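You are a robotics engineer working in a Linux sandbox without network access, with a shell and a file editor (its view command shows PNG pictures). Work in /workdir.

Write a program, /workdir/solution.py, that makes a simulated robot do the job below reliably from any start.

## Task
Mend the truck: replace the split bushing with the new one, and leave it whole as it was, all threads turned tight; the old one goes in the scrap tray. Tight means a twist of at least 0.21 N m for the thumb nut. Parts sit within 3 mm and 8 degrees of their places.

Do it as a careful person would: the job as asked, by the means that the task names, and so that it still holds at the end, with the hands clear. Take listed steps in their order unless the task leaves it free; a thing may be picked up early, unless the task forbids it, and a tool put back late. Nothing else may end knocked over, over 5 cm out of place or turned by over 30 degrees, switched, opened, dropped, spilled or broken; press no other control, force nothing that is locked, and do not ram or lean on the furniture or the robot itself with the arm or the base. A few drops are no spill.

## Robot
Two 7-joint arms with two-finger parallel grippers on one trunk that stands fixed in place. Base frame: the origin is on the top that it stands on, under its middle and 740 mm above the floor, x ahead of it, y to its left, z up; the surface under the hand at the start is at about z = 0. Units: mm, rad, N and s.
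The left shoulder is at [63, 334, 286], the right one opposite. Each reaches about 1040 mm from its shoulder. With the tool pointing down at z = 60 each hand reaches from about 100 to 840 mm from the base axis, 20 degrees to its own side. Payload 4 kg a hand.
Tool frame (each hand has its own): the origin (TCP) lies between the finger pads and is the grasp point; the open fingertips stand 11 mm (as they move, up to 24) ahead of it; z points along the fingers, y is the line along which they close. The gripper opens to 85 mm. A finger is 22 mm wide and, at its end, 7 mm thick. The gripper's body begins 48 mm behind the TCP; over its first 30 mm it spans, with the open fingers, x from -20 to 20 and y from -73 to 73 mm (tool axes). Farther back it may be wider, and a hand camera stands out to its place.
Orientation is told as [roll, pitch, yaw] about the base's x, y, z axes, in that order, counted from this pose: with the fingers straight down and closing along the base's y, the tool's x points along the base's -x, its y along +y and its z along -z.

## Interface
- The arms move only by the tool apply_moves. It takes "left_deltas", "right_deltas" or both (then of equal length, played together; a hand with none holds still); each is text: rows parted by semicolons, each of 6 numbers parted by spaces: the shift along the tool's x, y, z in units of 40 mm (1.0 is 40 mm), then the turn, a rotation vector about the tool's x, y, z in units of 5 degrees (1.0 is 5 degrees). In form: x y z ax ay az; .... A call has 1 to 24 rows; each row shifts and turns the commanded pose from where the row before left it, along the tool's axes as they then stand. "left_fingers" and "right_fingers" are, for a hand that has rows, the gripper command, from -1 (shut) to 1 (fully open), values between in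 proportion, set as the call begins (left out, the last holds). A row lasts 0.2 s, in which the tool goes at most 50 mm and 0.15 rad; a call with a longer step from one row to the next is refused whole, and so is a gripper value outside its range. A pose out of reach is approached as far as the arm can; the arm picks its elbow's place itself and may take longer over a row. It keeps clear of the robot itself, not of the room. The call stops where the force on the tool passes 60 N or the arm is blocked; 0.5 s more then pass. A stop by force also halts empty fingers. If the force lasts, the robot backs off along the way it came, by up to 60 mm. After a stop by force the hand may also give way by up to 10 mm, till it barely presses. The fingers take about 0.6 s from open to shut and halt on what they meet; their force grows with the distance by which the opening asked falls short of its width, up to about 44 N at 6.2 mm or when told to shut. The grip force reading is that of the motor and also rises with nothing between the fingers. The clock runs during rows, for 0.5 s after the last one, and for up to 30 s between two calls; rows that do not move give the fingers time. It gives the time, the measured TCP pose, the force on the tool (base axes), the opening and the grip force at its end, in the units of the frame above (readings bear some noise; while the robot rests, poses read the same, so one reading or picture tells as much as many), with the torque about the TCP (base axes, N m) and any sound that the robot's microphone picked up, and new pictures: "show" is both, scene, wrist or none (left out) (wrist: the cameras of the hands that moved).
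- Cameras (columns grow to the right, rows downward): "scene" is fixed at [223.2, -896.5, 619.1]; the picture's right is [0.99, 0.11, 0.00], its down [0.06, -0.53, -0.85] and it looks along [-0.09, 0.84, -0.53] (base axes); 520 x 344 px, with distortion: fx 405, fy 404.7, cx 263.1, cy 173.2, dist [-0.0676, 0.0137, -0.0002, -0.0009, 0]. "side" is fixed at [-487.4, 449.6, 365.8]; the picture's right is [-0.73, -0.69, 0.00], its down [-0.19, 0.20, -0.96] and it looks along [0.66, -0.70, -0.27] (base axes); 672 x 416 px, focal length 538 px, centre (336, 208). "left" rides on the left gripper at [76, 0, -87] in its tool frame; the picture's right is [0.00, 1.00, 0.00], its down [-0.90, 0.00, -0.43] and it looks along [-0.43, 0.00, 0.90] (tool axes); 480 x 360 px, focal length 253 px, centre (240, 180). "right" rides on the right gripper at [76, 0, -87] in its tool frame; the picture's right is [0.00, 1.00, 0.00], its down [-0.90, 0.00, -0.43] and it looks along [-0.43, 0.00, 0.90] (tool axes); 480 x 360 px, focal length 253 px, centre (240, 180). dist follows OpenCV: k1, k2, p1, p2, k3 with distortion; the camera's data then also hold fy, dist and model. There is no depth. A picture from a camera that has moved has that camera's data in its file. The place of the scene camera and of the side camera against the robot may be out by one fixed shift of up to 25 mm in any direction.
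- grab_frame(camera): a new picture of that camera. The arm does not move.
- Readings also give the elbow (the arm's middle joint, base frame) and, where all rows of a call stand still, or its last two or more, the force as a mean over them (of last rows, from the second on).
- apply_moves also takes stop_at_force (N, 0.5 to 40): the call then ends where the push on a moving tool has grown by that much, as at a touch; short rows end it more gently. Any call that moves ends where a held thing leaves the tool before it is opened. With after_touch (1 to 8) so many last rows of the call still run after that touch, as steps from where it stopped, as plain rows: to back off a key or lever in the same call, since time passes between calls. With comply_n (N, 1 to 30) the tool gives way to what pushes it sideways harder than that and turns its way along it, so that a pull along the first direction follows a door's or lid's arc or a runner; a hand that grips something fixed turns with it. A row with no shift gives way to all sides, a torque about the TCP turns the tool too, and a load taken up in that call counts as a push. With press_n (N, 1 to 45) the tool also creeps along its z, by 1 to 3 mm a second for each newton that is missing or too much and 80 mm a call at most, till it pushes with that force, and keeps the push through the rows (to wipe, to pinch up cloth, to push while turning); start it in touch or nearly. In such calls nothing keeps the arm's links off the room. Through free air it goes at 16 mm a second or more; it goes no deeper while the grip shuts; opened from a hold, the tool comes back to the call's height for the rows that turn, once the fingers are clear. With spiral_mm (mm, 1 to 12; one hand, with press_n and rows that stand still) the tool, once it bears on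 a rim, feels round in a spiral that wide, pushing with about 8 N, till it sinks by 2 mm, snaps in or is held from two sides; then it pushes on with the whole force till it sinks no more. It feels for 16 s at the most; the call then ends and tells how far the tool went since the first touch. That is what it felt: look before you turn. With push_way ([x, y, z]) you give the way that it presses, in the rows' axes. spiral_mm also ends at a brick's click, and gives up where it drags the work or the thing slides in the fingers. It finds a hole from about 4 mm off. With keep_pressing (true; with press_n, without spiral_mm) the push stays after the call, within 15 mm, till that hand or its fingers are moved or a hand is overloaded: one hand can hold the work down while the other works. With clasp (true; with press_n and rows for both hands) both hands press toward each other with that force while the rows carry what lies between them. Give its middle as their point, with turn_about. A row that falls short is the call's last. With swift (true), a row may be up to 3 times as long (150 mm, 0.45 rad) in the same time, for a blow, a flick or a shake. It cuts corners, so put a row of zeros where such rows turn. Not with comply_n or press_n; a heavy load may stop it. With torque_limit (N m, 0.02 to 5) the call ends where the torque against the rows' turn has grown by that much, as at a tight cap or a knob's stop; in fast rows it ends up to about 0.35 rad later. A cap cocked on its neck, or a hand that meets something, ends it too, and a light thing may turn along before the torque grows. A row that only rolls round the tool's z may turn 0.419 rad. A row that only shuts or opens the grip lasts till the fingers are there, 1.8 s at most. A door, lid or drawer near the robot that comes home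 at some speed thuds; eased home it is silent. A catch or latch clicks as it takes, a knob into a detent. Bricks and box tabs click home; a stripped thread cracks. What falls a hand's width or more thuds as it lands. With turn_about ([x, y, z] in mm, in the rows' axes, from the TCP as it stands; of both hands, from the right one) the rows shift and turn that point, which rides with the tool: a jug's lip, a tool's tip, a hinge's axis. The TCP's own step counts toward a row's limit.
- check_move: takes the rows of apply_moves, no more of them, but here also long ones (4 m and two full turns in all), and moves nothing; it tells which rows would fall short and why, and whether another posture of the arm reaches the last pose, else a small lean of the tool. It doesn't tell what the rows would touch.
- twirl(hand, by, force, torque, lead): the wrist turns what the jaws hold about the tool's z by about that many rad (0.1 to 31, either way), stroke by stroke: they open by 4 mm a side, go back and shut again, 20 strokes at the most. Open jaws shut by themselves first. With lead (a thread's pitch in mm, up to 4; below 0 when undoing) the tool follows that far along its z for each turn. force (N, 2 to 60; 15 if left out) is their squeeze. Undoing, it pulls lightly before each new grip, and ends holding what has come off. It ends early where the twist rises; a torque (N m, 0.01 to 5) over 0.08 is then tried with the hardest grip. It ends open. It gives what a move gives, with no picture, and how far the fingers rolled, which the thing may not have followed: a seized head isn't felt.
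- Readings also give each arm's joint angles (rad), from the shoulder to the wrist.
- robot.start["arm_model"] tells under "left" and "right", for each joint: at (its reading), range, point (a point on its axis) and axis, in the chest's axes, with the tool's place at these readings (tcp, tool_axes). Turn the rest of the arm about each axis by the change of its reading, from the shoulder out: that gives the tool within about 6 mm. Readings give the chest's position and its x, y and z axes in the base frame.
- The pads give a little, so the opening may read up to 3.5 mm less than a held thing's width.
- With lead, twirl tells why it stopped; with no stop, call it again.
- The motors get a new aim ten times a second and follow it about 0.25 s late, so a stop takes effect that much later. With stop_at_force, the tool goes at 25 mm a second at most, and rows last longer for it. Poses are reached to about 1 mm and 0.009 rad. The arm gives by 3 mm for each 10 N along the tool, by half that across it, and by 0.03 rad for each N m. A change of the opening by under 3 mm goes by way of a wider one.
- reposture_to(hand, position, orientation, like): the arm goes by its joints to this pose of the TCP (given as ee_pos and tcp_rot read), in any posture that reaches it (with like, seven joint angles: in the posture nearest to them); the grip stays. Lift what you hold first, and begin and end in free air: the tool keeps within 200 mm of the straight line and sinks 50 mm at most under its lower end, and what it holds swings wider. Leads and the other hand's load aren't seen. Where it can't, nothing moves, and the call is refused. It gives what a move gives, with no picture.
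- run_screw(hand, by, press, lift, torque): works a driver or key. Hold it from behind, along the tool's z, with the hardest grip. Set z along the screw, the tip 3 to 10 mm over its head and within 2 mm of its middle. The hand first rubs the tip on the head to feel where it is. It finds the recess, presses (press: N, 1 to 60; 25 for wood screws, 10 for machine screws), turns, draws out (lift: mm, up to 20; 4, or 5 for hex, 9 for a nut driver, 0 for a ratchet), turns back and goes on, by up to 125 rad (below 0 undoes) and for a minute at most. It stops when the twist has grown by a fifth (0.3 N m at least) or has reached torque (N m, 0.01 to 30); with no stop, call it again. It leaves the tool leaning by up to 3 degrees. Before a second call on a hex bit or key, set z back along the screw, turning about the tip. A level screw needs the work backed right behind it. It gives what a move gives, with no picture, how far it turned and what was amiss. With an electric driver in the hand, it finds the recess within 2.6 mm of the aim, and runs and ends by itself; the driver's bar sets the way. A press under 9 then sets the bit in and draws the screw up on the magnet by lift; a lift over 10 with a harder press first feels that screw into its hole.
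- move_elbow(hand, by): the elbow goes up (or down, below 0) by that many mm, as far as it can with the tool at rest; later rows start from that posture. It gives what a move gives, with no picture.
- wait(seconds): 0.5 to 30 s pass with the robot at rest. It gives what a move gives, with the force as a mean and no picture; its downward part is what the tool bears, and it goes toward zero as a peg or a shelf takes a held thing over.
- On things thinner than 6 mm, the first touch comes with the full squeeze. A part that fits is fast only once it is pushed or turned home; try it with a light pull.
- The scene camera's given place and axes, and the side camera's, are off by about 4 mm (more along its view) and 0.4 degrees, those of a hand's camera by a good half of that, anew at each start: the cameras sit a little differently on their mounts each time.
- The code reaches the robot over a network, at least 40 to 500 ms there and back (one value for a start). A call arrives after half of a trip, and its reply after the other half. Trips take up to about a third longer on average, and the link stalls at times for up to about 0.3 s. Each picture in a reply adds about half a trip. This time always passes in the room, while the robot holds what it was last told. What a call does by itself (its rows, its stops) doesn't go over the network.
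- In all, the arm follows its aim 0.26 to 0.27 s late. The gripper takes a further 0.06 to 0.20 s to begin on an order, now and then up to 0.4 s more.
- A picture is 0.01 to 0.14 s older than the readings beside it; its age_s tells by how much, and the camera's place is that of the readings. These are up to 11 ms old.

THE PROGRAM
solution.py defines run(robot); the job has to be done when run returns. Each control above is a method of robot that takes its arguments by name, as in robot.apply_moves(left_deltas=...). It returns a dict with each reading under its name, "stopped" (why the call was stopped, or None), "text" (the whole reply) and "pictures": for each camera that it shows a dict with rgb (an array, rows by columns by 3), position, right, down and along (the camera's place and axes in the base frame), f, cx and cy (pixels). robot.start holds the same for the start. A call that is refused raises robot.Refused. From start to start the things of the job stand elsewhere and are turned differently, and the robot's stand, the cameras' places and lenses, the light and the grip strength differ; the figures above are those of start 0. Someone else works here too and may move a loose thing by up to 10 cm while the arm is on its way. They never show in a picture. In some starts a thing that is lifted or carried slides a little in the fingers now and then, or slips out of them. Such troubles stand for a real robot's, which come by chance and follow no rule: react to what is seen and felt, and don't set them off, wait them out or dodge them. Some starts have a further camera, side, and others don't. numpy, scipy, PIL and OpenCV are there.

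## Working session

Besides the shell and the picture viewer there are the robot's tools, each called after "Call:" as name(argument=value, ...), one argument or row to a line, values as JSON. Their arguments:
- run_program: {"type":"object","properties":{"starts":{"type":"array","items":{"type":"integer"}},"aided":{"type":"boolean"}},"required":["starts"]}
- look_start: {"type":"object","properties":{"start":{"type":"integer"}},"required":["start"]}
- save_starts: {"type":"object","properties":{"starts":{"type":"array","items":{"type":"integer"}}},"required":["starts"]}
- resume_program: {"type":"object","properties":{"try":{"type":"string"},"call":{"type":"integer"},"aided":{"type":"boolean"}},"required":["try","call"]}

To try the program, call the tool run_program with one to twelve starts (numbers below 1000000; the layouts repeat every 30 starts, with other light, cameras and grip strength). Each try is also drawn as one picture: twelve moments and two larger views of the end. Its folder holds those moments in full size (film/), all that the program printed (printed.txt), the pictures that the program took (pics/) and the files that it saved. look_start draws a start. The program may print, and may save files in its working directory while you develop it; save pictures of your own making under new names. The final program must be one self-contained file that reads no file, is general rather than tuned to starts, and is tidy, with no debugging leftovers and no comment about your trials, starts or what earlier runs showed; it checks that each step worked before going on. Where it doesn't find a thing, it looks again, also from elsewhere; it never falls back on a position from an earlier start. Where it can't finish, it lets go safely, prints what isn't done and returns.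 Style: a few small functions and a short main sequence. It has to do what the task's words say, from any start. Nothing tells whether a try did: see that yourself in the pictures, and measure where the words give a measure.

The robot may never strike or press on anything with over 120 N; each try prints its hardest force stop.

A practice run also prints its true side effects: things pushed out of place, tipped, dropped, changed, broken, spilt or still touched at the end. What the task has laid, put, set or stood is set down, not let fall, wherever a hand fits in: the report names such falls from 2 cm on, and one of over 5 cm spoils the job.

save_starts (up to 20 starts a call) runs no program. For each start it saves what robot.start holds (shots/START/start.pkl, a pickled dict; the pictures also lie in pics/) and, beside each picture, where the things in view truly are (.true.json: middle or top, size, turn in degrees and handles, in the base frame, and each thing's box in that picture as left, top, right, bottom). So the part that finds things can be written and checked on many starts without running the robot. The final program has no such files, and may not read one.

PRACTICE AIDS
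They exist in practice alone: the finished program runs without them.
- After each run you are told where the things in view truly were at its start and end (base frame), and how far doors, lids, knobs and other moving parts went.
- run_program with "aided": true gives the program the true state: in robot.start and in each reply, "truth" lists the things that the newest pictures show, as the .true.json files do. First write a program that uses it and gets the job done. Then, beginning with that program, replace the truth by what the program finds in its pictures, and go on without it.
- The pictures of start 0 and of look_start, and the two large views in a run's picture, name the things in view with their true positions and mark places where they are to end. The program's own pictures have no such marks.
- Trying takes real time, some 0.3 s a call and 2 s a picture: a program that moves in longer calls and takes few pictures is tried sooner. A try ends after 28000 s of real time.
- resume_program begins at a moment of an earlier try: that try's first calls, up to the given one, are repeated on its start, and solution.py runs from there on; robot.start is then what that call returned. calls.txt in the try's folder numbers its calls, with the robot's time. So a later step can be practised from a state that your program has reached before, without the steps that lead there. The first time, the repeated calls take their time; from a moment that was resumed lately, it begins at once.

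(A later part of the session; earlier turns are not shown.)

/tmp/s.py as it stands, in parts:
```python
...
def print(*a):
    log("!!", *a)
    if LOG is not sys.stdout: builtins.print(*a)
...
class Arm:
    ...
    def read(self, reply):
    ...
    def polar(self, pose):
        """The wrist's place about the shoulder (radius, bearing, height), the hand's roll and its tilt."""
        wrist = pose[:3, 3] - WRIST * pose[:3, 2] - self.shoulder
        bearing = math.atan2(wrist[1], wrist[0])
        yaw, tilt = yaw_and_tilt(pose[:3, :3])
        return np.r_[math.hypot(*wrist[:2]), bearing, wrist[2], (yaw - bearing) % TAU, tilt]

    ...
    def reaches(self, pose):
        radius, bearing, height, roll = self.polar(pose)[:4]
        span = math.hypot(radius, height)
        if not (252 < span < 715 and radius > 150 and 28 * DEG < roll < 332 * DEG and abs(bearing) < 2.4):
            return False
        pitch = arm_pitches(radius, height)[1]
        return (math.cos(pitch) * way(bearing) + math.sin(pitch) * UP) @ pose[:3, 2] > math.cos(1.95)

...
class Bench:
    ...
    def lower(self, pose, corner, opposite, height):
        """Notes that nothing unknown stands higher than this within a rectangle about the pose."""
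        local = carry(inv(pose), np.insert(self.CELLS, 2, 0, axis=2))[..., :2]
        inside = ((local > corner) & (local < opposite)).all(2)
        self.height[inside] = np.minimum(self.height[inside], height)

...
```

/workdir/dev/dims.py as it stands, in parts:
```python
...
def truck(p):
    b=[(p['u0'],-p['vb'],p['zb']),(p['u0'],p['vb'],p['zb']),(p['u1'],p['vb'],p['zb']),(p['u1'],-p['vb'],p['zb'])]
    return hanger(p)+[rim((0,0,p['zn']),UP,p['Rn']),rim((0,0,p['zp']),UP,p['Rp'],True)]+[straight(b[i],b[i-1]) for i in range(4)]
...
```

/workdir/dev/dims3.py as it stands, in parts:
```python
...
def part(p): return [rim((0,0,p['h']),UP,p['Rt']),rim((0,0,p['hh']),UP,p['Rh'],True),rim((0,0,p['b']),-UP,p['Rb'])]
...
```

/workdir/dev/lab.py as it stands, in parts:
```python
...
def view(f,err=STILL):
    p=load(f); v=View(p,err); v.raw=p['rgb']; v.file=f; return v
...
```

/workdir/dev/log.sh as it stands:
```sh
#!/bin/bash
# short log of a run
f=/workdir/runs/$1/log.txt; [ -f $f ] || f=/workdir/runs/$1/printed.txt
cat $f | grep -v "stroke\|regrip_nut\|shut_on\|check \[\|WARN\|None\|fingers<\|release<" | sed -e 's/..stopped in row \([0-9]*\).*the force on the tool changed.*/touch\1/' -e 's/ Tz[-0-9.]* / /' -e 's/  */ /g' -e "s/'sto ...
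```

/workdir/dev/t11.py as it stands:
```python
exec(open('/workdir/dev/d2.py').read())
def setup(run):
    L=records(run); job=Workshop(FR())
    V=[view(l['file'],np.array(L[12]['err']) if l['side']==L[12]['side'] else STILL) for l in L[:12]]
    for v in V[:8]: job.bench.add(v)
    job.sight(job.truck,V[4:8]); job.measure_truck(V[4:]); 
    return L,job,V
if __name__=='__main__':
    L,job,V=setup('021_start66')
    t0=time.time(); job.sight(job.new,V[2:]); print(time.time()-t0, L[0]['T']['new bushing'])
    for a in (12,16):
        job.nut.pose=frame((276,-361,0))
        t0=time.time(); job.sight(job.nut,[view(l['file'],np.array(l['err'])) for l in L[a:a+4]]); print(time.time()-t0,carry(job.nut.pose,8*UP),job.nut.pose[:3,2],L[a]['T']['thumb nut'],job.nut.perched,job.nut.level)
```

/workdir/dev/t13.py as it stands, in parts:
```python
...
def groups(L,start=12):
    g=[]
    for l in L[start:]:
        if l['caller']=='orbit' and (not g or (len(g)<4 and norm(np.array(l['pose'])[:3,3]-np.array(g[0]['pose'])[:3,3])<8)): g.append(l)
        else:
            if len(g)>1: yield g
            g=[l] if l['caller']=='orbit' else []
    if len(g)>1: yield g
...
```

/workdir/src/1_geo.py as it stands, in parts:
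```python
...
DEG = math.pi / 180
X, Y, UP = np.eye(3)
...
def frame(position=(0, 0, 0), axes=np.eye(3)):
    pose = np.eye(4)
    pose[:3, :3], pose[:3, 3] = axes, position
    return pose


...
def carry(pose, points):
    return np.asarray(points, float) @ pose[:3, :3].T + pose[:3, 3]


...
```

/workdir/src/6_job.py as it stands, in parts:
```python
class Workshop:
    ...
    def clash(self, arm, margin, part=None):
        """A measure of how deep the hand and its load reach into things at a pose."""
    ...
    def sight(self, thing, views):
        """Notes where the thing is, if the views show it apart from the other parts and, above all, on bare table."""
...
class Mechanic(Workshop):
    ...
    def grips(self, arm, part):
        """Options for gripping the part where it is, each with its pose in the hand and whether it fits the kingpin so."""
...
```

Call:
run_program(
  starts=[60,63,65,66,72,74,78,80],
  aided=true,
)

```text
start 60: the program ran to its end; ended at 837 s after 512 calls; force stops 0; side effects: none; picture: runs/025_start60/film.png
truly, at the start (base frame, mm): new bushing middle [31.0, -220.0, 8.0], turned 78.0 degrees; wheel hanger middle [164.0, -150.0, 67.0], turned -90.0 degrees; cone bushing middle [140.0, -150.0, 67.0], turned -90.0 degrees; thick washer middle [140.0, -150.0, 76.0], turned -90.0 degrees; thumb nut middle [140.0, -150.0, 87.0], turned -90.0 degrees; split bushing middle [140.0, -150.0, 48.0], turned -90.0 degrees; truck scrap top [120.0, 180.0, 4.0], turned -90.0 degrees; leaflet middle [478.0, -199.0, 133.0], turned -73.0 degrees; peg board middle [160.0, -500.0, 11.0], turned -90.0 degrees; sun stick middle [460.0, 190.0, 9.0], turned -179.0 degrees
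truly, at the end (base frame, mm): new bushing middle [140.0, -150.0, 47.0], turned -54.0 degrees; wheel hanger middle [165.0, -150.0, 67.0], turned -90.0 degrees; cone bushing middle [140.0, -150.0, 67.0], turned -90.0 degrees; thick washer middle [140.0, -150.0, 76.0], turned 131.0 degrees; thumb nut middle [140.0, -150.0, 87.0], turned 86.0 degrees; split bushing middle [116.0, 188.0, 12.0], turned 14.0 degrees; truck scrap top [120.0, 180.0, 4.0], turned -90.0 degrees; leaflet middle [478.0, -199.0, 133.0], turned -73.0 degrees; scrap tray middle [120.0, 180.0, 14.0], turned -90.0 degrees; peg board middle [160.0, -500.0, 11.0], turned -90.0 degrees
Trying again: the thick washer has slipped out of the fingers.
Trying again: the new bushing has slipped out of the fingers.
Trying again: the thick washer has slipped out of the fingers.

start 63: the program ran to its end; ended at 581 s after 260 calls; force stops 0; side effects: none; picture: runs/025_start63/film.png
truly, at the start (base frame, mm): new bushing middle [422.0, -604.0, 18.0], turned 107.0 degrees; wheel hanger middle [293.0, -344.0, 67.0], turned -45.0 degrees; cone bushing middle [276.0, -361.0, 67.0], turned -45.0 degrees; thick washer middle [276.0, -361.0, 76.0], turned -45.0 degrees; thumb nut middle [276.0, -361.0, 87.0], turned -45.0 degrees; split bushing middle [276.0, -361.0, 48.0], turned -45.0 degrees; truck scrap top [28.0, -141.0, 4.0], turned -45.0 degrees; peg board middle [407.0, -597.0, 11.0], turned -44.0 degrees; leaflet middle [453.0, -138.0, 133.0], turned -59.0 degrees
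truly, at the end (base frame, mm): new bushing middle [422.0, -604.0, 18.0], turned 107.0 degrees; wheel hanger middle [293.0, -343.0, 66.0], turned -44.0 degrees; cone bushing middle [276.0, -361.0, 67.0], turned -44.0 degrees; thick washer middle [276.0, -361.0, 76.0], turned -44.0 degrees; thumb nut middle [129.0, -446.0, 14.0], turned -92.0 degrees; split bushing middle [276.0, -361.0, 48.0], turned -45.0 degrees; truck scrap top [28.0, -141.0, 4.0], turned -45.0 degrees; peg board middle [407.0, -597.0, 11.0], turned -44.0 degrees; sun stick middle [262.0, 106.0, 9.0], turned -134.0 degrees
Trying again: the thumb nut has slipped out of the fingers.
Trying again: no hand gets at the thumb nut.
Trying again: no hand gets at the thumb nut.
Trying again: no hand gets at the thumb nut.
Trying again: no hand gets at the thumb nut.
Trying again: no hand gets at the thumb nut.
Trying again: no hand gets at the thumb nut.
Trying again: no hand gets at the thumb nut.
Trying again: no hand gets at the thumb nut.
Trying again: no hand gets at the thumb nut.
Stopped: the thumb nut could not be put in its place. Not done: take off the nut, the washer, the cone bushing and the hanger; put the split bushing in the scrap tray; mount the new bushing and the other parts, and tighten the nut; check the finished truck.

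start 65: the program ran to its end; ended at 2649 s after 1786 calls; force stops 0; side effects: truck washer on the floor; picture: runs/025_start65/film.png
truly, at the start (base frame, mm): new bushing middle [398.0, -257.0, 8.0], turned 34.0 degrees; wheel hanger middle [293.0, -344.0, 67.0], turned -45.0 degrees; cone bushing middle [276.0, -361.0, 67.0], turned -45.0 degrees; thick washer middle [276.0, -361.0, 76.0], turned -45.0 degrees; thumb nut middle [276.0, -361.0, 87.0], turned -45.0 degrees; split bushing middle [276.0, -361.0, 48.0], turned -45.0 degrees; truck scrap top [28.0, -141.0, 4.0], turned -45.0 degrees; leaflet middle [523.0, -157.0, 133.0], turned -39.0 degrees; peg board middle [537.0, -594.0, 11.0], turned -45.0 degrees; sun stick middle [262.0, 106.0, 9.0], turned -134.0 degrees
truly, at the end (base frame, mm): new bushing middle [398.0, -257.0, 8.0], turned 34.0 degrees; wheel hanger middle [293.0, -343.0, 66.0], turned -44.0 degrees; cone bushing middle [276.0, -360.0, 68.0], turned -44.0 degrees; thick washer middle [390.0, -1023.0, -737.0], turned -28.0 degrees; thumb nut middle [500.0, -380.0, 8.0], turned -135.0 degrees; split bushing middle [276.0, -361.0, 48.0], turned -45.0 degrees; truck scrap top [28.0, -141.0, 4.0], turned -45.0 degrees; sun stick middle [262.0, 106.0, 9.0], turned -134.0 degrees; peg board middle [537.0, -594.0, 11.0], turned -45.0 degrees
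Trying again: the thumb nut has slipped out of the fingers.
Trying again: the thick washer has slipped out of the fingers.
Trying again: the fingers have missed the thick washer.
Trying again: no hand gets at the thick washer.
Trying again: no hand gets at the thick washer.
Trying again: no hand gets at the thick washer.
Trying again: the fingers have missed the thick washer.
Trying again: no hand gets at the thick washer.
Trying again: something is in the right hand's way.
Trying again: no hand gets at the thick washer.
Trying again: no hand gets at the thick washer.
Stopped: the thick washer could not be put in its place. Not done: take off the nut, the washer, the cone bushing and the hanger; put the split bushing in the scrap tray; mount the new bushing and the other parts, and tighten the nut; check the finished truck.

start 66: the program ran to its end; ended at 848 s after 491 calls; force stops 0; side effects: truck nut on the floor; picture: runs/025_start66/film.png
truly, at the start (base frame, mm): new bushing middle [412.0, -555.0, 8.0], turned 170.0 degrees; wheel hanger middle [293.0, -344.0, 67.0], turned -45.0 degrees; cone bushing middle [276.0, -361.0, 67.0], turned -45.0 degrees; thick washer middle [276.0, -361.0, 76.0], turned -45.0 degrees; thumb nut middle [276.0, -361.0, 87.0], turned -45.0 degrees; split bushing middle [276.0, -361.0, 48.0], turned -45.0 degrees; truck scrap top [28.0, -141.0, 4.0], turned -45.0 degrees; leaflet middle [538.0, -54.0, 133.0], turned -46.0 degrees; peg board middle [537.0, -594.0, 11.0], turned -45.0 degrees; sun stick middle [262.0, 106.0, 9.0], turned -134.0 degrees
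truly, at the end (base frame, mm): new bushing middle [412.0, -555.0, 8.0], turned 170.0 degrees; wheel hanger middle [293.0, -343.0, 66.0], turned -44.0 degrees; cone bushing middle [210.0, -480.0, 11.0], turned -84.0 degrees; thick washer middle [280.0, -498.0, 3.0], turned 24.0 degrees; thumb nut middle [-175.0, -1682.0, -726.0], turned 13.0 degrees; split bushing middle [276.0, -361.0, 48.0], turned -45.0 degrees; truck scrap top [28.0, -141.0, 4.0], turned -45.0 degrees; sun stick middle [262.0, 106.0, 9.0], turned -134.0 degrees; peg board middle [537.0, -594.0, 11.0], turned -45.0 degrees; leaflet middle [538.0, -54.0, 133.0], turned -46.0 degrees
Trying again: the thumb nut has slipped out of the fingers.
Trying again: the fingers have missed the thumb nut.
Taking the hanger off: the thumb nut lies under the hanger.
Trying again: the thick washer has slipped out of the fingers.
Trying again: the cone bushing has slipped out of the fingers.
Trying again: no hand gets at the cone bushing.
Trying again: no hand gets at the cone bushing.
Trying again: no hand gets at the cone bushing.
Trying again: no hand gets at the cone bushing.
Trying again: no hand gets at the cone bushing.
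Trying again: no hand gets at the cone bushing.
Trying again: no hand gets at the cone bushing.
Trying again: no hand gets at the cone bushing.
Trying again: no hand gets at the cone bushing.
Stopped: the cone bushing could not be put in its place. Not done: take off the nut, the washer, the cone bushing and the hanger; put the split bushing in the scrap tray; mount the new bushing and the other parts, and tighten the nut; check the finished truck.

start 72: the program ran to its end; ended at 1480 s after 736 calls; force stops 0; side effects: bush top on the floor; picture: runs/025_start72/film.png
truly, at the start (base frame, mm): new bushing middle [390.0, -525.0, 8.0], turned 167.0 degrees; wheel hanger middle [328.0, -379.0, 67.0], turned -45.0 degrees; cone bushing middle [311.0, -396.0, 67.0], turned -45.0 degrees; thick washer middle [311.0, -396.0, 76.0], turned -45.0 degrees; thumb nut middle [311.0, -396.0, 87.0], turned -45.0 degrees; split bushing middle [311.0, -396.0, 48.0], turned -45.0 degrees; truck scrap top [64.0, -177.0, 4.0], turned -45.0 degrees; leaflet middle [524.0, -280.0, 133.0], turned -42.0 degrees; sun stick middle [297.0, 71.0, 9.0], turned -134.0 degrees
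truly, at the end (base frame, mm): new bushing middle [390.0, -525.0, 8.0], turned 167.0 degrees; wheel hanger middle [329.0, -378.0, 66.0], turned -44.0 degrees; cone bushing middle [379.0, 265.0, -729.0], turned 68.0 degrees; thick washer middle [420.0, -599.0, 3.0], turned -135.0 degrees; thumb nut middle [241.0, -499.0, 8.0], turned 147.0 degrees; split bushing middle [311.0, -396.0, 48.0], turned -45.0 degrees; truck scrap top [64.0, -177.0, 4.0], turned -45.0 degrees; sun stick middle [297.0, 71.0, 9.0], turned -134.0 degrees; leaflet middle [524.0, -280.0, 133.0], turned -42.0 degrees
Trying again: the thick washer has slipped out of the fingers.
Trying again: the cone bushing has slipped out of the fingers.
Trying again: no hand gets at the cone bushing.
Trying again: no hand gets at the cone bushing.
Trying again: no hand gets at the cone bushing.
Trying again: no hand gets at the cone bushing.
Trying again: no hand gets at the cone bushing.
Trying again: no hand gets at the cone bushing.
Trying again: no hand gets at the cone bushing.
Trying again: no hand gets at the cone bushing.
Trying again: no hand gets at the cone bushing.
Stopped: the cone bushing could not be put in its place. Not done: take off the nut, the washer, the cone bushing and the hanger; put the split bushing in the scrap tray; mount the new bushing and the other parts, and tighten the nut; check the finished truck.

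start 74: the program ran to its end; ended at 579 s after 327 calls; force stops 0; side effects: none; picture: runs/025_start74/film.png
truly, at the start (base frame, mm): new bushing middle [501.0, -612.0, 18.0], turned -57.0 degrees; wheel hanger middle [363.0, -414.0, 67.0], turned -45.0 degrees; cone bushing middle [346.0, -431.0, 67.0], turned -45.0 degrees; thick washer middle [346.0, -431.0, 76.0], turned -45.0 degrees; thumb nut middle [346.0, -431.0, 87.0], turned -45.0 degrees; split bushing middle [346.0, -431.0, 48.0], turned -45.0 degrees; truck scrap top [99.0, -212.0, 4.0], turned -45.0 degrees; leaflet middle [559.0, -229.0, 133.0], turned -53.0 degrees; sun stick middle [332.0, 35.0, 9.0], turned -134.0 degrees; peg board middle [460.0, -643.0, 11.0], turned -29.0 degrees; scrap tray middle [99.0, -212.0, 14.0], turned -45.0 degrees
truly, at the end (base frame, mm): new bushing middle [501.0, -612.0, 18.0], turned -57.0 degrees; wheel hanger middle [364.0, -414.0, 66.0], turned -45.0 degrees; cone bushing middle [347.0, -431.0, 67.0], turned -44.0 degrees; thick washer middle [317.0, -484.0, 3.0], turned -6.0 degrees; thumb nut middle [260.0, -521.0, 8.0], turned 158.0 degrees; split bushing middle [347.0, -431.0, 48.0], turned -45.0 degrees; truck scrap top [99.0, -212.0, 4.0], turned -45.0 degrees; peg board middle [460.0, -643.0, 11.0], turned -29.0 degrees; sun stick middle [332.0, 35.0, 9.0], turned -134.0 degrees; leaflet middle [559.0, -229.0, 133.0], turned -53.0 degrees; scrap tray middle [99.0, -212.0, 14.0], turned -45.0 degrees
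Trying again: the thick washer has slipped out of the fingers.
Trying again: something beside the thick washer is in the fingers' way.
Trying again: something beside the thick washer is in the fingers' way.
Trying again: something beside the thick washer is in the fingers' way.
Trying again: something beside the thick washer is in the fingers' way.
Trying again: something beside the thick washer is in the fingers' way.
Trying again: something beside the thick washer is in the fingers' way.
Trying again: something beside the thick washer is in the fingers' way.
Trying again: the right hand does not get to [ 318. -472.   62.].
Trying again: something beside the thick washer is in the fingers' way.
Stopped: the thick washer could not be put in its place. Not done: take off the nut, the washer, the cone bushing and the hanger; put the split bushing in the scrap tray; mount the new bushing and the other parts, and tighten the nut; check the finished truck.

start 78: the program ran to its end; ended at 717 s after 335 calls; force stops 0; side effects: none; picture: runs/025_start78/film.png
truly, at the start (base frame, mm): new bushing middle [434.0, -452.0, 8.0], turned -147.0 degrees; wheel hanger middle [293.0, -344.0, 67.0], turned -45.0 degrees; cone bushing middle [276.0, -361.0, 67.0], turned -45.0 degrees; thick washer middle [276.0, -361.0, 76.0], turned -45.0 degrees; thumb nut middle [276.0, -361.0, 87.0], turned -45.0 degrees; split bushing middle [276.0, -361.0, 48.0], turned -45.0 degrees; truck scrap top [28.0, -141.0, 4.0], turned -45.0 degrees; leaflet middle [464.0, -140.0, 133.0], turned -36.0 degrees; peg board middle [537.0, -594.0, 11.0], turned -45.0 degrees
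truly, at the end (base frame, mm): new bushing middle [434.0, -452.0, 8.0], turned -147.0 degrees; wheel hanger middle [293.0, -343.0, 66.0], turned -44.0 degrees; cone bushing middle [276.0, -361.0, 67.0], turned -45.0 degrees; thick washer middle [275.0, -361.0, 76.0], turned -46.0 degrees; thumb nut middle [294.0, -355.0, 87.0], turned -28.0 degrees; split bushing middle [276.0, -361.0, 48.0], turned -45.0 degrees; truck scrap top [28.0, -141.0, 4.0], turned -45.0 degrees; sun stick middle [262.0, 106.0, 9.0], turned -134.0 degrees; peg board middle [537.0, -594.0, 11.0], turned -45.0 degrees
Trying again: the thumb nut has slipped out of the fingers.
Trying again: no hand gets at the thumb nut.
Trying again: no hand gets at the thumb nut.
Trying again: no hand gets at the thumb nut.
Trying again: no hand gets at the thumb nut.
Trying again: no hand gets at the thumb nut.
Trying again: no hand gets at the thumb nut.
Trying again: no hand gets at the thumb nut.
Trying again: no hand gets at the thumb nut.
Trying again: no hand gets at the thumb nut.
Stopped: the thumb nut could not be put in its place. Not done: take off the nut, the washer, the cone bushing and the hanger; put the split bushing in the scrap tray; mount the new bushing and the other parts, and tighten the nut; check the finished truck.

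start 80: the program ran to its end; ended at 1111 s after 777 calls; force stops 0; side effects: none; picture: runs/025_start80/film.png
truly, at the start (base frame, mm): new bushing middle [263.0, -175.0, 8.0], turned -157.0 degrees; wheel hanger middle [164.0, -150.0, 67.0], turned -90.0 degrees; cone bushing middle [140.0, -150.0, 67.0], turned -90.0 degrees; thick washer middle [140.0, -150.0, 76.0], turned -90.0 degrees; thumb nut middle [140.0, -150.0, 87.0], turned -90.0 degrees; truck scrap top [120.0, 180.0, 4.0], turned -90.0 degrees; leaflet middle [445.0, -265.0, 133.0], turned -90.0 degrees; sun stick middle [460.0, 190.0, 9.0], turned -179.0 degrees
truly, at the end (base frame, mm): new bushing middle [140.0, -150.0, 48.0], turned -27.0 degrees; wheel hanger middle [165.0, -150.0, 66.0], turned -90.0 degrees; cone bushing middle [260.0, -340.0, 6.0], turned 124.0 degrees; thick washer middle [160.0, 40.0, 3.0], turned -149.0 degrees; thumb nut middle [21.0, -180.0, 8.0], turned 109.0 degrees; split bushing middle [120.0, 184.0, 12.0], turned 60.0 degrees; truck scrap top [120.0, 180.0, 4.0], turned -90.0 degrees; leaflet middle [445.0, -265.0, 133.0], turned -90.0 degrees; peg board middle [160.0, -500.0, 11.0], turned -90.0 degrees
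Trying again: the cone bushing has slipped out of the fingers.
Trying again: the new bushing has slipped out of the fingers.
Trying again: the cone bushing has slipped out of the fingers.
Taking the hanger off: the cone bushing lies under the hanger.
Trying again: the left hand finds no way to its aim.
Trying again: the left hand finds no way to its aim.
Trying again: the left hand finds no way to its aim.
Trying again: the left hand finds no way to its aim.
Trying again: the left hand finds no way to its aim.
Trying again: the left hand finds no way to its aim.
Trying again: the left hand finds no way to its aim.
Trying again: the left hand finds no way to its aim.
Trying again: the left hand finds no way to its aim.
Trying again: the left hand finds no way to its aim.
Stopped: the cone bushing could not be put in its place. Not done: mount the new bushing and the other parts, and tighten the nut; check the finished truck.
```

```bash
cd /workdir && for s in 60 63 65 66 72 74 78 80; do echo "## $s"; grep -h "DROP\|JUDGE" runs/025_start$s/log.txt | uniq | head -8 | cut -c1-130; done
```

```text
## 60
   DROP thick washer [ 132. -162.  109.]
   JUDGE ok  thick washer [-88. -61.   3.] tilt 0 | seen True [-0.  1.  1.] 0
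   DROP new bushing [ 152. -148.  116.]
   JUDGE ok  new bushing [ -0. 106.   8.] tilt 0 | seen True [ 0.  0. -0.] 0
   DROP thick washer [ 121. -154.  113.]
   JUDGE ok  thick washer [-114.  -26.    3.] tilt 180 | seen True [-0.  0. -0.] 0
## 63
   DROP thumb nut [ 248. -362.  111.]
   JUDGE ok  thumb nut [-164.   43.   14.] tilt 90 | seen True [-0.  0.  0.] 90
   JUDGE ok  thumb nut [-164.   43.   14.] tilt 90 | seen True [-1. -0.  0.] 90
   JUDGE ok  thumb nut [-164.   43.   14.] tilt 90 | seen True [-1.  0. -1.] 91
   JUDGE ok  thumb nut [-164.   43.   14.] tilt 90 | seen True [-1. -0.  0.] 90
   JUDGE ok  thumb nut [-164.   43.   14.] tilt 90 | seen True [-1. -0. -0.] 90
   JUDGE ok  thumb nut [-164.   43.   14.] tilt 90 | seen True [-1. -0.  1.] 90
   JUDGE ok  thumb nut [-164.   43.   14.] tilt 90 | seen True [-1. -0. -1.] 90
## 65
   DROP thumb nut [ 297. -356.  116.]
   JUDGE ok  thumb nut [ -99. -128.    8.] tilt 0 | seen True [-0. -0.  1.] 0
   DROP thick washer [ 266. -361.  109.]
   JUDGE BAD thick washer [-386. -549. -737.] tilt 180 | seen True [-114.  662.  813.] 0
   JUDGE BAD thick washer [-386. -549. -737.] tilt 180 | seen True [ 59. 853. 798.] 0
   JUDGE BAD thick washer [-386. -549. -737.] tilt 180 | seen True [ 141. 1033.  767.] 0
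   JUDGE BAD thick washer [-386. -549. -737.] tilt 180 | seen True [ 55. 980. 796.] 0
   JUDGE BAD thick washer [-386. -549. -737.] tilt 180 | seen True [-114.  662.  813.] 0
## 66
   DROP thumb nut [ 310. -350.  116.]
   JUDGE BAD thumb nut [-1255.  -611.  -726.] tilt 90 | seen True [ 451. 1321.  823.] 0
   JUDGE BAD thumb nut [-1255.  -611.  -726.] tilt 90 | seen True [ 520. 1303.  734.] 90
   JUDGE ok  thick washer [ -80. -130.    3.] tilt 0 | seen True [ 1. -0. -0.] 0
   DROP cone bushing [ 277. -371.  114.]
   JUDGE ok  cone bushing [-131.  -37.   11.] tilt 99 | seen True [ 2. -1.  0.] 97
   JUDGE ok  cone bushing [-131.  -37.   11.] tilt 99 | seen True [-0. -2.  0.] 90
   JUDGE ok  cone bushing [-131.  -37.   11.] tilt 99 | seen True [-1. -2.  1.] 90
## 72
   DROP thick washer [ 343. -397.  112.]
   JUDGE ok  thick washer [-76. -57.   3.] tilt 180 | seen True [ 1. -0. -0.] 0
   DROP cone bushing [ 306. -401.  108.]
   JUDGE BAD cone bushing [ 517.  418. -729.] tilt 99 | seen True [ 212. -612.  739.] 90
   JUDGE BAD cone bushing [ 517.  418. -729.] tilt 99 | seen True [ 212. -611.  743.] 90
   JUDGE BAD cone bushing [ 517.  418. -729.] tilt 99 | seen True [ 208. -608.  741.] 90
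   JUDGE BAD cone bushing [ 517.  418. -729.] tilt 99 | seen True [ 212. -611.  743.] 90
   JUDGE BAD cone bushing [ 517.  418. -729.] tilt 99 | seen True [ 208. -607.  742.] 90
## 74
   DROP thick washer [ 334. -466.  111.]
   JUDGE ok  thick washer [-58. -16.   3.] tilt 180 | seen True [ 1.  0. -1.] 0
   JUDGE ok  thick washer [-58. -16.   3.] tilt 180 | seen True [ 1. -0. -1.] 0
   JUDGE ok  thick washer [-58. -16.   3.] tilt 180 | seen True [ 1.  0. -1.] 0
   JUDGE ok  thick washer [-58. -16.   3.] tilt 180 | seen True [ 1.  0. -0.] 0
   JUDGE ok  thick washer [-58. -16.   3.] tilt 180 | seen True [ 1.  0. -1.] 0
   JUDGE ok  thick washer [-58. -16.   3.] tilt 180 | seen True [ 1.  0. -0.] 0
   JUDGE ok  thick washer [-58. -16.   3.] tilt 180 | seen True [ 1. -0. -1.] 0
## 78
   DROP thumb nut [ 289. -349.  110.]
   JUDGE BAD thumb nut [16. -9. 87.] tilt 97 | seen True [267.  73. -64.] 180
   JUDGE BAD thumb nut [16. -9. 87.] tilt 97 | seen True [252.  69. -70.] 93
   JUDGE BAD thumb nut [16. -9. 87.] tilt 97 | seen True [252.  71. -77.] 91
   JUDGE BAD thumb nut [16. -9. 87.] tilt 97 | seen True [221.  52. -75.] 90
   JUDGE BAD thumb nut [16. -9. 87.] tilt 97 | seen True [258.  76. -72.] 91
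   JUDGE BAD thumb nut [16. -9. 87.] tilt 97 | seen True [152. 146. -59.] 86
   JUDGE BAD thumb nut [16. -9. 87.] tilt 97 | seen True [260.  65. -62.] 90
## 80
   DROP cone bushing [ 134. -144.  110.]
   JUDGE ok  cone bushing [-54. -21.   6.] tilt 180 | seen True [-0.  0.  0.] 180
   DROP new bushing [ 138. -146.  114.]
   JUDGE ok  new bushing [ 35. 206.  11.] tilt 162 | seen True [-0. -1.  1.] 18
   DROP cone bushing [ 146. -142.  113.]
   JUDGE ok  cone bushing [-9. 47. 24.] tilt 180 | seen True [-0.  0. -1.] 180
```

```bash
cd /workdir && echo "### 80"; grep -v "look\|stroke\|regrip" runs/025_start80/log.txt | grep -B22 -m1 "finds no way" | sed -e 's/ Tz[-0-9.]* / /' -e 's/  */ /g' | cut -c1-190; echo "### 78"; grep -v "look" runs/025_start78/log.txt | grep -B12 -m1 "no hand gets" | sed -e 's/ Tz[-0-9.]* / /' -e 's/  */ /g' | cut -c1-190; echo "### 74"; dev/log.sh 025_start74 | grep "chosen\|level\|touch2" | tail -24 | cut -c1-130
```

```text
### 80
 check [ 239.7 -340.1 24.7] [180. 0. 165.] every row is in reach
 chosen, cost 0, clash 0 0 top 123 legs 3 way 0
1071.8 travel<hover_over l 6 [ 238.4 -341.5 124. ] e[-1.3 -1.4 1.1] y-14.9 t0.1 F[ 0.3 -0.5 0.2] w36.1 sw15 j[72, 66, -12, 30, 11, 85, 117] 
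1072.9 travel<hover_over l 2 [ 239.9 -341.3 85.5] e[ 0.2 -1.2 0.8] y-14.9 t0.2 F[ 0. -0.3 -0.7] w36.1 sw14 j[72, 67, -12, 34, 11, 79, 116] 
1073.9 fingers<hover_over l 1 [ 239.8 -341.3 85.7] e[ 0.1 -0.8 0.7] y-14.9 t0.2 F[ 0.4 -0.3 -0.3] w41.9 sw14 j[72, 67, -12, 34, 11, 79, 116] 
 find cone bushing in 1: [0.97, 0.96, 0.74, 0.46] [ 239.8 -340.2 -0.1] [0. 0. 0.]
1075.3 sound<pick l 3 [ 239.9 -340.6 58.8] e[ 0.1 -0.4 -0.2] y-14.9 t0.2 F[-0.6 0.8 0.3] w41.9 sw13 j[72, 68, -12, 36, 11, 76, 116] 
1078.4 slide<sound l 12 [ 240.1 -339.2 22.2] e[0.5 0.9 3.8] y-14.9 t0.1 F[ 0.2 -0.6 1. ] w42.7 sw13 j[72, 70, -12, 39, 12, 72, 116] ["stopped in row 12 (left hand): the force on the tool cha
1079.5 slide<sound l 2 [ 240.2 -339.5 22.2] e[ 0. -0.1 3.8] y-14.9 t0.2 F[ 0.1 -0.1 0.6] w42.7 sw13 j[72, 70, -12, 39, 12, 72, 116] ["stopped in row 2 (left hand): the force on the tool chan
 level -0.1 -> -0.2
1080.9 pick<take l 4 [ 239.9 -340.3 30.5] e[ 0.1 -0.1 -0.4] y-14.9 t0.2 F[-0.3 0.7 -0.2] w41.8 sw13 j[72, 70, -12, 38, 12, 73, 116] 
1082.1 pick<take l 3 [ 238.9 -340. 24.2] e[-0.9 0.2 -0.7] y-14.9 t0.2 F[-0.2 0.2 -0.1] w41.8 sw15 j[72, 70, -12, 38, 12, 72, 116] 
1083.6 fingers<shut_on l 1 [ 238.9 -340.2 24.6] e[-0.6 -0. -0.1] y-14.9 t0.2 F[0.3 0.8 0.2] w24.0 sw15 j[72, 70, -12, 38, 12, 72, 116] 
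1085.6 slide<pick l 7 [ 238.7 -340.4 49.8] e[-0.9 -0.5 0.1] y-14.9 t0.2 F[-0.3 -0.2 0.3] w24.0 sw14 j[72, 69, -12, 37, 12, 75, 116] H[-0.4 -0.5 18.8]t1 
 check [ 141. -149.7 85.8] [180. 0. -0.1] left hand would fall short: row 3, 4, 5, 6, 7, 8, 9, 10, 11, 12, 13, 14 (row 3: the arm would meet the other arm; short by 18.0 mm and 0.0 rad; anot
 check [ 141. -149.7 85.8] [180. 0. -0.1] left hand would fall short: row 3, 4, 5, 6, 7, 8, 9, 10, 11, 12, 13, 14, 15 (row 3: the arm would meet the other arm; short by 18.0 mm and 0.0 rad; 
 check [ 139.1 -149.7 85.8] [180. 0. 179.9] left hand would fall short: row 3, 4, 5, 6, 7, 8, 9, 10, 11, 12, 13, 14, 15 (row 3: the arm would meet the other arm; short by 18.0 mm and 0.0 rad
 check [ 139.1 -149.7 85.8] [180. 0. 179.9] left hand would fall short: row 3, 4, 5, 6, 7, 8, 9, 10, 11, 12, 13, 14, 15, 16, 17, 18, 19 (row 3: the arm would meet the other arm; short by 18.
 check [ 141. -149.7 85.8] [180. 0. -0.1] left hand would fall short: row 3, 4, 5, 6, 7, 8, 9, 10, 11, 12, 13, 14, 15, 16, 17, 18, 19, 20 (row 3: the arm would meet the other arm; short by 1
 check [ 139.1 -149.7 85.8] [180. 0. 179.9] left hand would fall short: row 3, 4, 5, 6, 7, 8, 9, 10, 11, 12, 13, 14, 15, 16 (row 3: the arm would meet the other arm; short by 18.0 mm and 0.0
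 check [ 139.1 -149.7 85.8] [180. 0. 179.9] left hand would fall short: row 3, 4, 5, 6, 7 (row 3: the arm would meet the other arm; short by 18.0 mm and 0.0 rad; another posture of the arm r
 check [ 141. -149.7 85.8] [180. 0. -0.1] left hand would fall short: row 3, 4, 5, 6, 7, 8, 9, 10, 11, 12, 13, 14 (row 3: the arm would meet the other arm; short by 18.0 mm and 0.0 rad; anot
!! Trying again: the left hand finds no way to its aim.
### 78
 291.1 travel<orbit r 12 [ 561.4 -282.3 331.2] e[ 0.1 -0.2 1.2] y140.3 t0.2 F[-1.3 -0.2 -0.6] w42.2 sw-31 j[-19, 34, -48, 66, 25, 90, -63] 
 294.2 travel<orbit r 0 [ 561.2 -281.9 330.8] e[-0.1 0.2 0.4] y140.3 t0.3 F[ 0. 1. -0.4] w42.2 sw-2 j[6, 27, 0, 67, 0, 87, -45] 
 check [ 561.3 -282.1 330. ] [180. 0. 50.5] every row is in reach
 298.0 travel<orbit r 12 [ 561.3 -282.3 330.5] e[-0. -0.2 0.1] y-129.5 t0.2 F[ 0.7 0.6 -0.2] w42.2 sw-13 j[-5, 28, -19, 67, 8, 86, 39] 
 check [ 561.3 -282.1 330. ] [180. 0. 140.5] every row is in reach
 301.8 travel<orbit r 12 [ 561.4 -282.4 330.7] e[ 0.1 -0.3 0.3] y-39.3 t0.2 F[-1.2 0.7 0.2] w42.2 sw-25 j[-15, 31, -38, 66, 19, 88, 121] 
 304.5 travel<orbit r 0 [ 561.2 -282. 331. ] e[-0.1 0.2 0.5] y-39.4 t0.1 F[ 0.4 -0.4 0.5] w42.2 sw-2 j[6, 27, 0, 67, 0, 86, 135] 
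 find thumb nut in 4: [0.72, 0.69, 0.69, 0.69, 0.69, 0.68] [ 549. -275.6 25.3] [ 49. -90. 0.]
 313.6 travel<make_way_for r 2 [ 561.4 -282. 362.7] e[ 0.1 0.2 -0.1] y-39.4 t0.1 F[-0.5 -0.1 0. ] w42.2 sw-3 j[5, 27, 0, 61, 0, 92, 135] 
 319.2 travel<make_way_for r 24 [ 482.4 -436.3 362.7] e[ 0.7 -0.1 -0.1] y123.0 t0.4 F[-0.4 0.2 -0.1] w42.2 sw16 j[15, 19, 43, 78, -13, 88, -30] 
 323.2 travel<make_way_for r 16 [ 410.5 -503.6 362.9] e[-0.7 0.4 0.3] y0.1 t0.3 F[ 0. -0.1 0.5] w42.2 sw28 j[27, 20, 76, 86, -19, 89, -131] 
 327.5 travel<make_way_for r 0 [ 410.5 -503.7 362.6] e[-0.5 0.2 -0.1] y-0.2 t0.0 F[ 0. 0.8 -0.1] w42.2 sw-1 j[-26, 11, 1, 84, 0, 85, -153] 
!! Trying again: no hand gets at the thumb nut.
### 74
 283.3 slide<sound r 7 [ 317.7 -484.3 40.3] e[ 0.1 -0.1 21.9] y15.0 t0.2 F[-0.4 -0.1 1.3] w42.0 touch2
 level 2.3 -> 17.9
 chosen, cost 22, clash 0 37 top 170 legs 3 way 0
 316.2 slide<sound r 7 [ 319.2 -484.3 40. ] e[-0.2 0. 21.6] y-119.9 t0.2 F[-0.7 0. 0.1] w42.0 touch2
 level 1.1 -> 17.6
 chosen, cost 22, clash 0 37 top 171 legs 3 way 0
 351.2 slide<sound r 7 [ 318.7 -483.9 40.3] e[ 0.3 0.3 21.9] y60.0 t0.1 F[ 0.2 0. -0.2] w41.9 touch2
 level -2.7 -> 17.9
 chosen, cost 19, clash 0 39 top 170 legs 3 way 0
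 383.8 slide<sound r 7 [ 317.5 -481.8 40.1] e[-0.7 -0.2 21.7] y-75.2 t0.0 F[ 0.2 0.4 -0.1] w41.9 touch2
 level 2.9 -> 17.7
 chosen, cost 31, clash 0 37 top 170 legs 3 way 0
 420.1 slide<sound r 7 [ 319.6 -483.9 40.4] e[ 0.2 -0.2 22. ] y-164.9 t0.1 F[ 0.9 -0.1 1.5] w41.9 touch2
 level 1.9 -> 18.0
 chosen, cost 36, clash 0 39 top 170 legs 3 way 0
 457.5 slide<sound r 7 [ 317.4 -482.9 41. ] e[ 0.3 -0.1 21.7] y105.0 t4.9 F[ 0. -0.5 0.9] w41.9 touch2
 level 0.6 -> 17.7
 chosen, cost 43, clash 0 68 top 170 legs 3 way 0
 495.2 slide<sound r 10 [ 318.3 -484.9 53.9] e[ 0.3 -0.6 35.5] y150.0 t0.3 F[ 0. -0.7 0.4] w41.9 touch2
 level 1.5 -> 31.5
 chosen, cost 262, clash 0 141 top 170 legs 3 way 0
 chosen, cost 289, clash 0 158 top 200 legs 3 way 0
 573.0 slide<sound r 12 [ 329.2 -480.8 63.2] e[ 1.1 -1.9 43.6] y29.6 t44.3 F[ 0.6 -1.4 2.9] w41.8 touch2
 level 2.6 -> 39.6
```

```bash
cd /workdir && for s in 63 66; do echo "### $s"; grep -v "look" runs/025_start$s/log.txt | grep -B9 -m1 "no hand gets" | sed -e 's/ Tz[-0-9.]* / /' -e 's/  */ /g' | cut -c1-200; done; cat > dev/t16.py <<'E'
exec(open("/workdir/dev/t13.py").read().rsplit("\nif __name__",1)[0])
for run,name,c in (('025_start63','thumb nut',(129,-446,14)),('025_start66','cone bushing',(210,-480,11))):
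    L,job,V=setup(run); part={p.name:p for p in job.parts}[name]
    job.arm,job.helper=job.arms[::-1]
    job.bench.lower(job.truck.pose,(-55,-135),(105,135),30)
    g=list(groups(L))[-1]; part.pose=frame((*c[:2],0))
    job.sight(part,[view(l['file'],np.array(l['err'])) for l in g]); print(name,carry(part.pose,6*UP),part.pose[:3,2])
    for arm in job.arms:
        d=job.clash(arm,0,part)
        for cost,hover,final,held,ok in job.grips(arm,part):
            p=arm.polar(final); print(arm.side,round(cost),'r',p[0].round(),'b',(p[1]/DEG).round(),'h',p[2].round(),'roll',(p[3]/DEG).round(),arm.reaches(hover),arm.reaches(final),round(d(hover)),round(d(final)))
E
python dev/t16.py
```

```text
### 63
 234.6 travel<orbit r 2 [ 256.6 -364.8 169. ] e[-0.5 -0.8 -1. ] y125.1 t0.1 F[0.2 0.1 0.2] w41.6 sw-0 j[-22, -2, -11, 138, -1, 43, -43] 
 check [ 257.1 -364. 170. ] [-180. 0. -144.8] every row is in reach
 237.1 travel<orbit r 2 [ 256. -364. 199.9] e[-0.9 0.2 -0.1] y125.1 t0.3 F[ 0.2 -0.7 0.6] w41.6 sw1 j[-23, -6, -11, 135, -2, 52, -42] 
 240.4 travel<orbit r 12 [ 257.2 -364.2 199.9] e[ 0.1 -0.2 -0.1] y35.2 t0.1 F[-0.4 -0.1 -0.3] w41.6 sw2 j[-31, -6, -19, 134, -2, 52, -131] 
 241.8 travel<orbit r 2 [ 257.5 -364.2 169.8] e[ 0.4 -0.2 -0.2] y35.3 t0.2 F[ 0.2 -1. -1.1] w41.6 sw-0 j[-30, -2, -20, 138, -1, 44, -133] 
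 find thumb nut in 4: [0.83, 0.82, 0.81, 0.78, 0.78, 0.78] [ 136.6 -446.2 14.1] [-177.8 90. 0. ]
 JUDGE ok thumb nut [-164. 43. 14.] tilt 90 | seen True [-0. 0. 0.] 90
 251.8 travel<make_way_for r 6 [ 257.6 -364.4 349.8] e[ 0.4 -0.4 -0.2] y35.3 t0.1 F[-0.4 -0.5 -1.2] w41.6 sw9 j[-36, -16, -17, 111, -5, 85, -125] 
 254.6 travel<make_way_for r 9 [ 453.3 -601.9 350.5] e[1.8 0.2 0.5] y-0.2 t0.3 F[ 0. 0. -0.7] w41.6 sw-8 j[-42, 24, -11, 69, 5, 88, -149] 
!! Trying again: no hand gets at the thumb nut.
### 66
 566.4 travel<orbit r 2 [ 274.5 -370.7 169.7] e[-2.1 0.2 -0.3] y124.4 t0.2 F[-0.2 0.1 0. ] w42.3 sw-1 j[4, 0, 14, 137, 0, 44, -45] 
 check [ 276.6 -370.9 170. ] [ 180. 0. -145.7] every row is in reach
 568.0 travel<orbit r 2 [ 274.6 -369.7 200.2] e[-1.4 1.1 0.2] y124.4 t0.2 F[-0.5 0. 0.2] w42.3 sw-3 j[4, -4, 14, 133, 1, 51, -47] 
 571.0 travel<orbit r 12 [ 278.9 -371.5 199.2] e[ 2.3 -0.6 -0.8] y34.1 t0.2 F[0.4 0.1 0.1] w42.3 sw-1 j[-2, -3, 8, 132, 1, 51, -136] 
 572.1 travel<orbit r 2 [ 279. -372.2 170.7] e[ 2.4 -1.3 0.7] y34.2 t0.1 F[-0.9 0.5 0.5] w42.3 sw-0 j[-3, 1, 9, 136, 0, 44, -134] 
 find cone bushing in 4: [0.73, 0.72, 0.72, 0.72, 0.72, 0.72] [ 217.4 -479.6 12.1] [-167.8 -82.8 178.9]
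 JUDGE ok cone bushing [-131. -37. 11.] tilt 99 | seen True [ 2. -1. 0.] 97
 579.3 travel<make_way_for r 5 [ 281.3 -372.6 350. ] e[ 4. -1.3 0. ] y34.2 t0.1 F[ 0.2 -0.6 0.3] w42.3 sw-6 j[3, -12, 11, 109, 2, 83, -139] 
 581.2 travel<make_way_for r 6 [ 429.6 -455.3 348.9] e[-1.5 0.2 -1.1] y-0.2 t0.0 F[ 0.7 0.3 -0.2] w42.3 sw3 j[-4, 11, 18, 87, -3, 83, -158] 
!! Trying again: no hand gets at the cone bushing.
thumb nut [ 129.81 -446.27   13.13] [-1.    0.01 -0.  ]Traceback (most recent call last):
  File "/workdir/dev/t16.py", line 10, in <module>
    for cost,hover,final,held,ok in job.grips(arm,part):
                                    ^^^^^^^^^
AttributeError: 'Workshop' object has no attribute 'grips'
```

```bash
cd /workdir && python - <<'E'
from PIL import Image
im=Image.open('runs/025_start63/film.png'); print(im.size)
b=Image.open('runs/025_start63/bench.png'); print(b.size)
import glob
print(glob.glob('runs/025_start63/film/*')[-3:])
f=sorted(glob.glob('runs/025_start63/film/*'))[-1]; a=Image.open(f); print(f,a.size)
S=Image.new('RGB',(max(a.width,b.width),a.height+b.height)); S.paste(a,(0,0)); S.paste(b,(0,a.height)); S.save('viz/s.png')
E
```

```text
(1280, 1000)
(1080, 390)
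['runs/025_start63/film/07_234s.png', 'runs/025_start63/film/06_185s.png', 'runs/025_start63/film/03_80s.png']
runs/025_start63/film/11_581s.png (640, 400)
```

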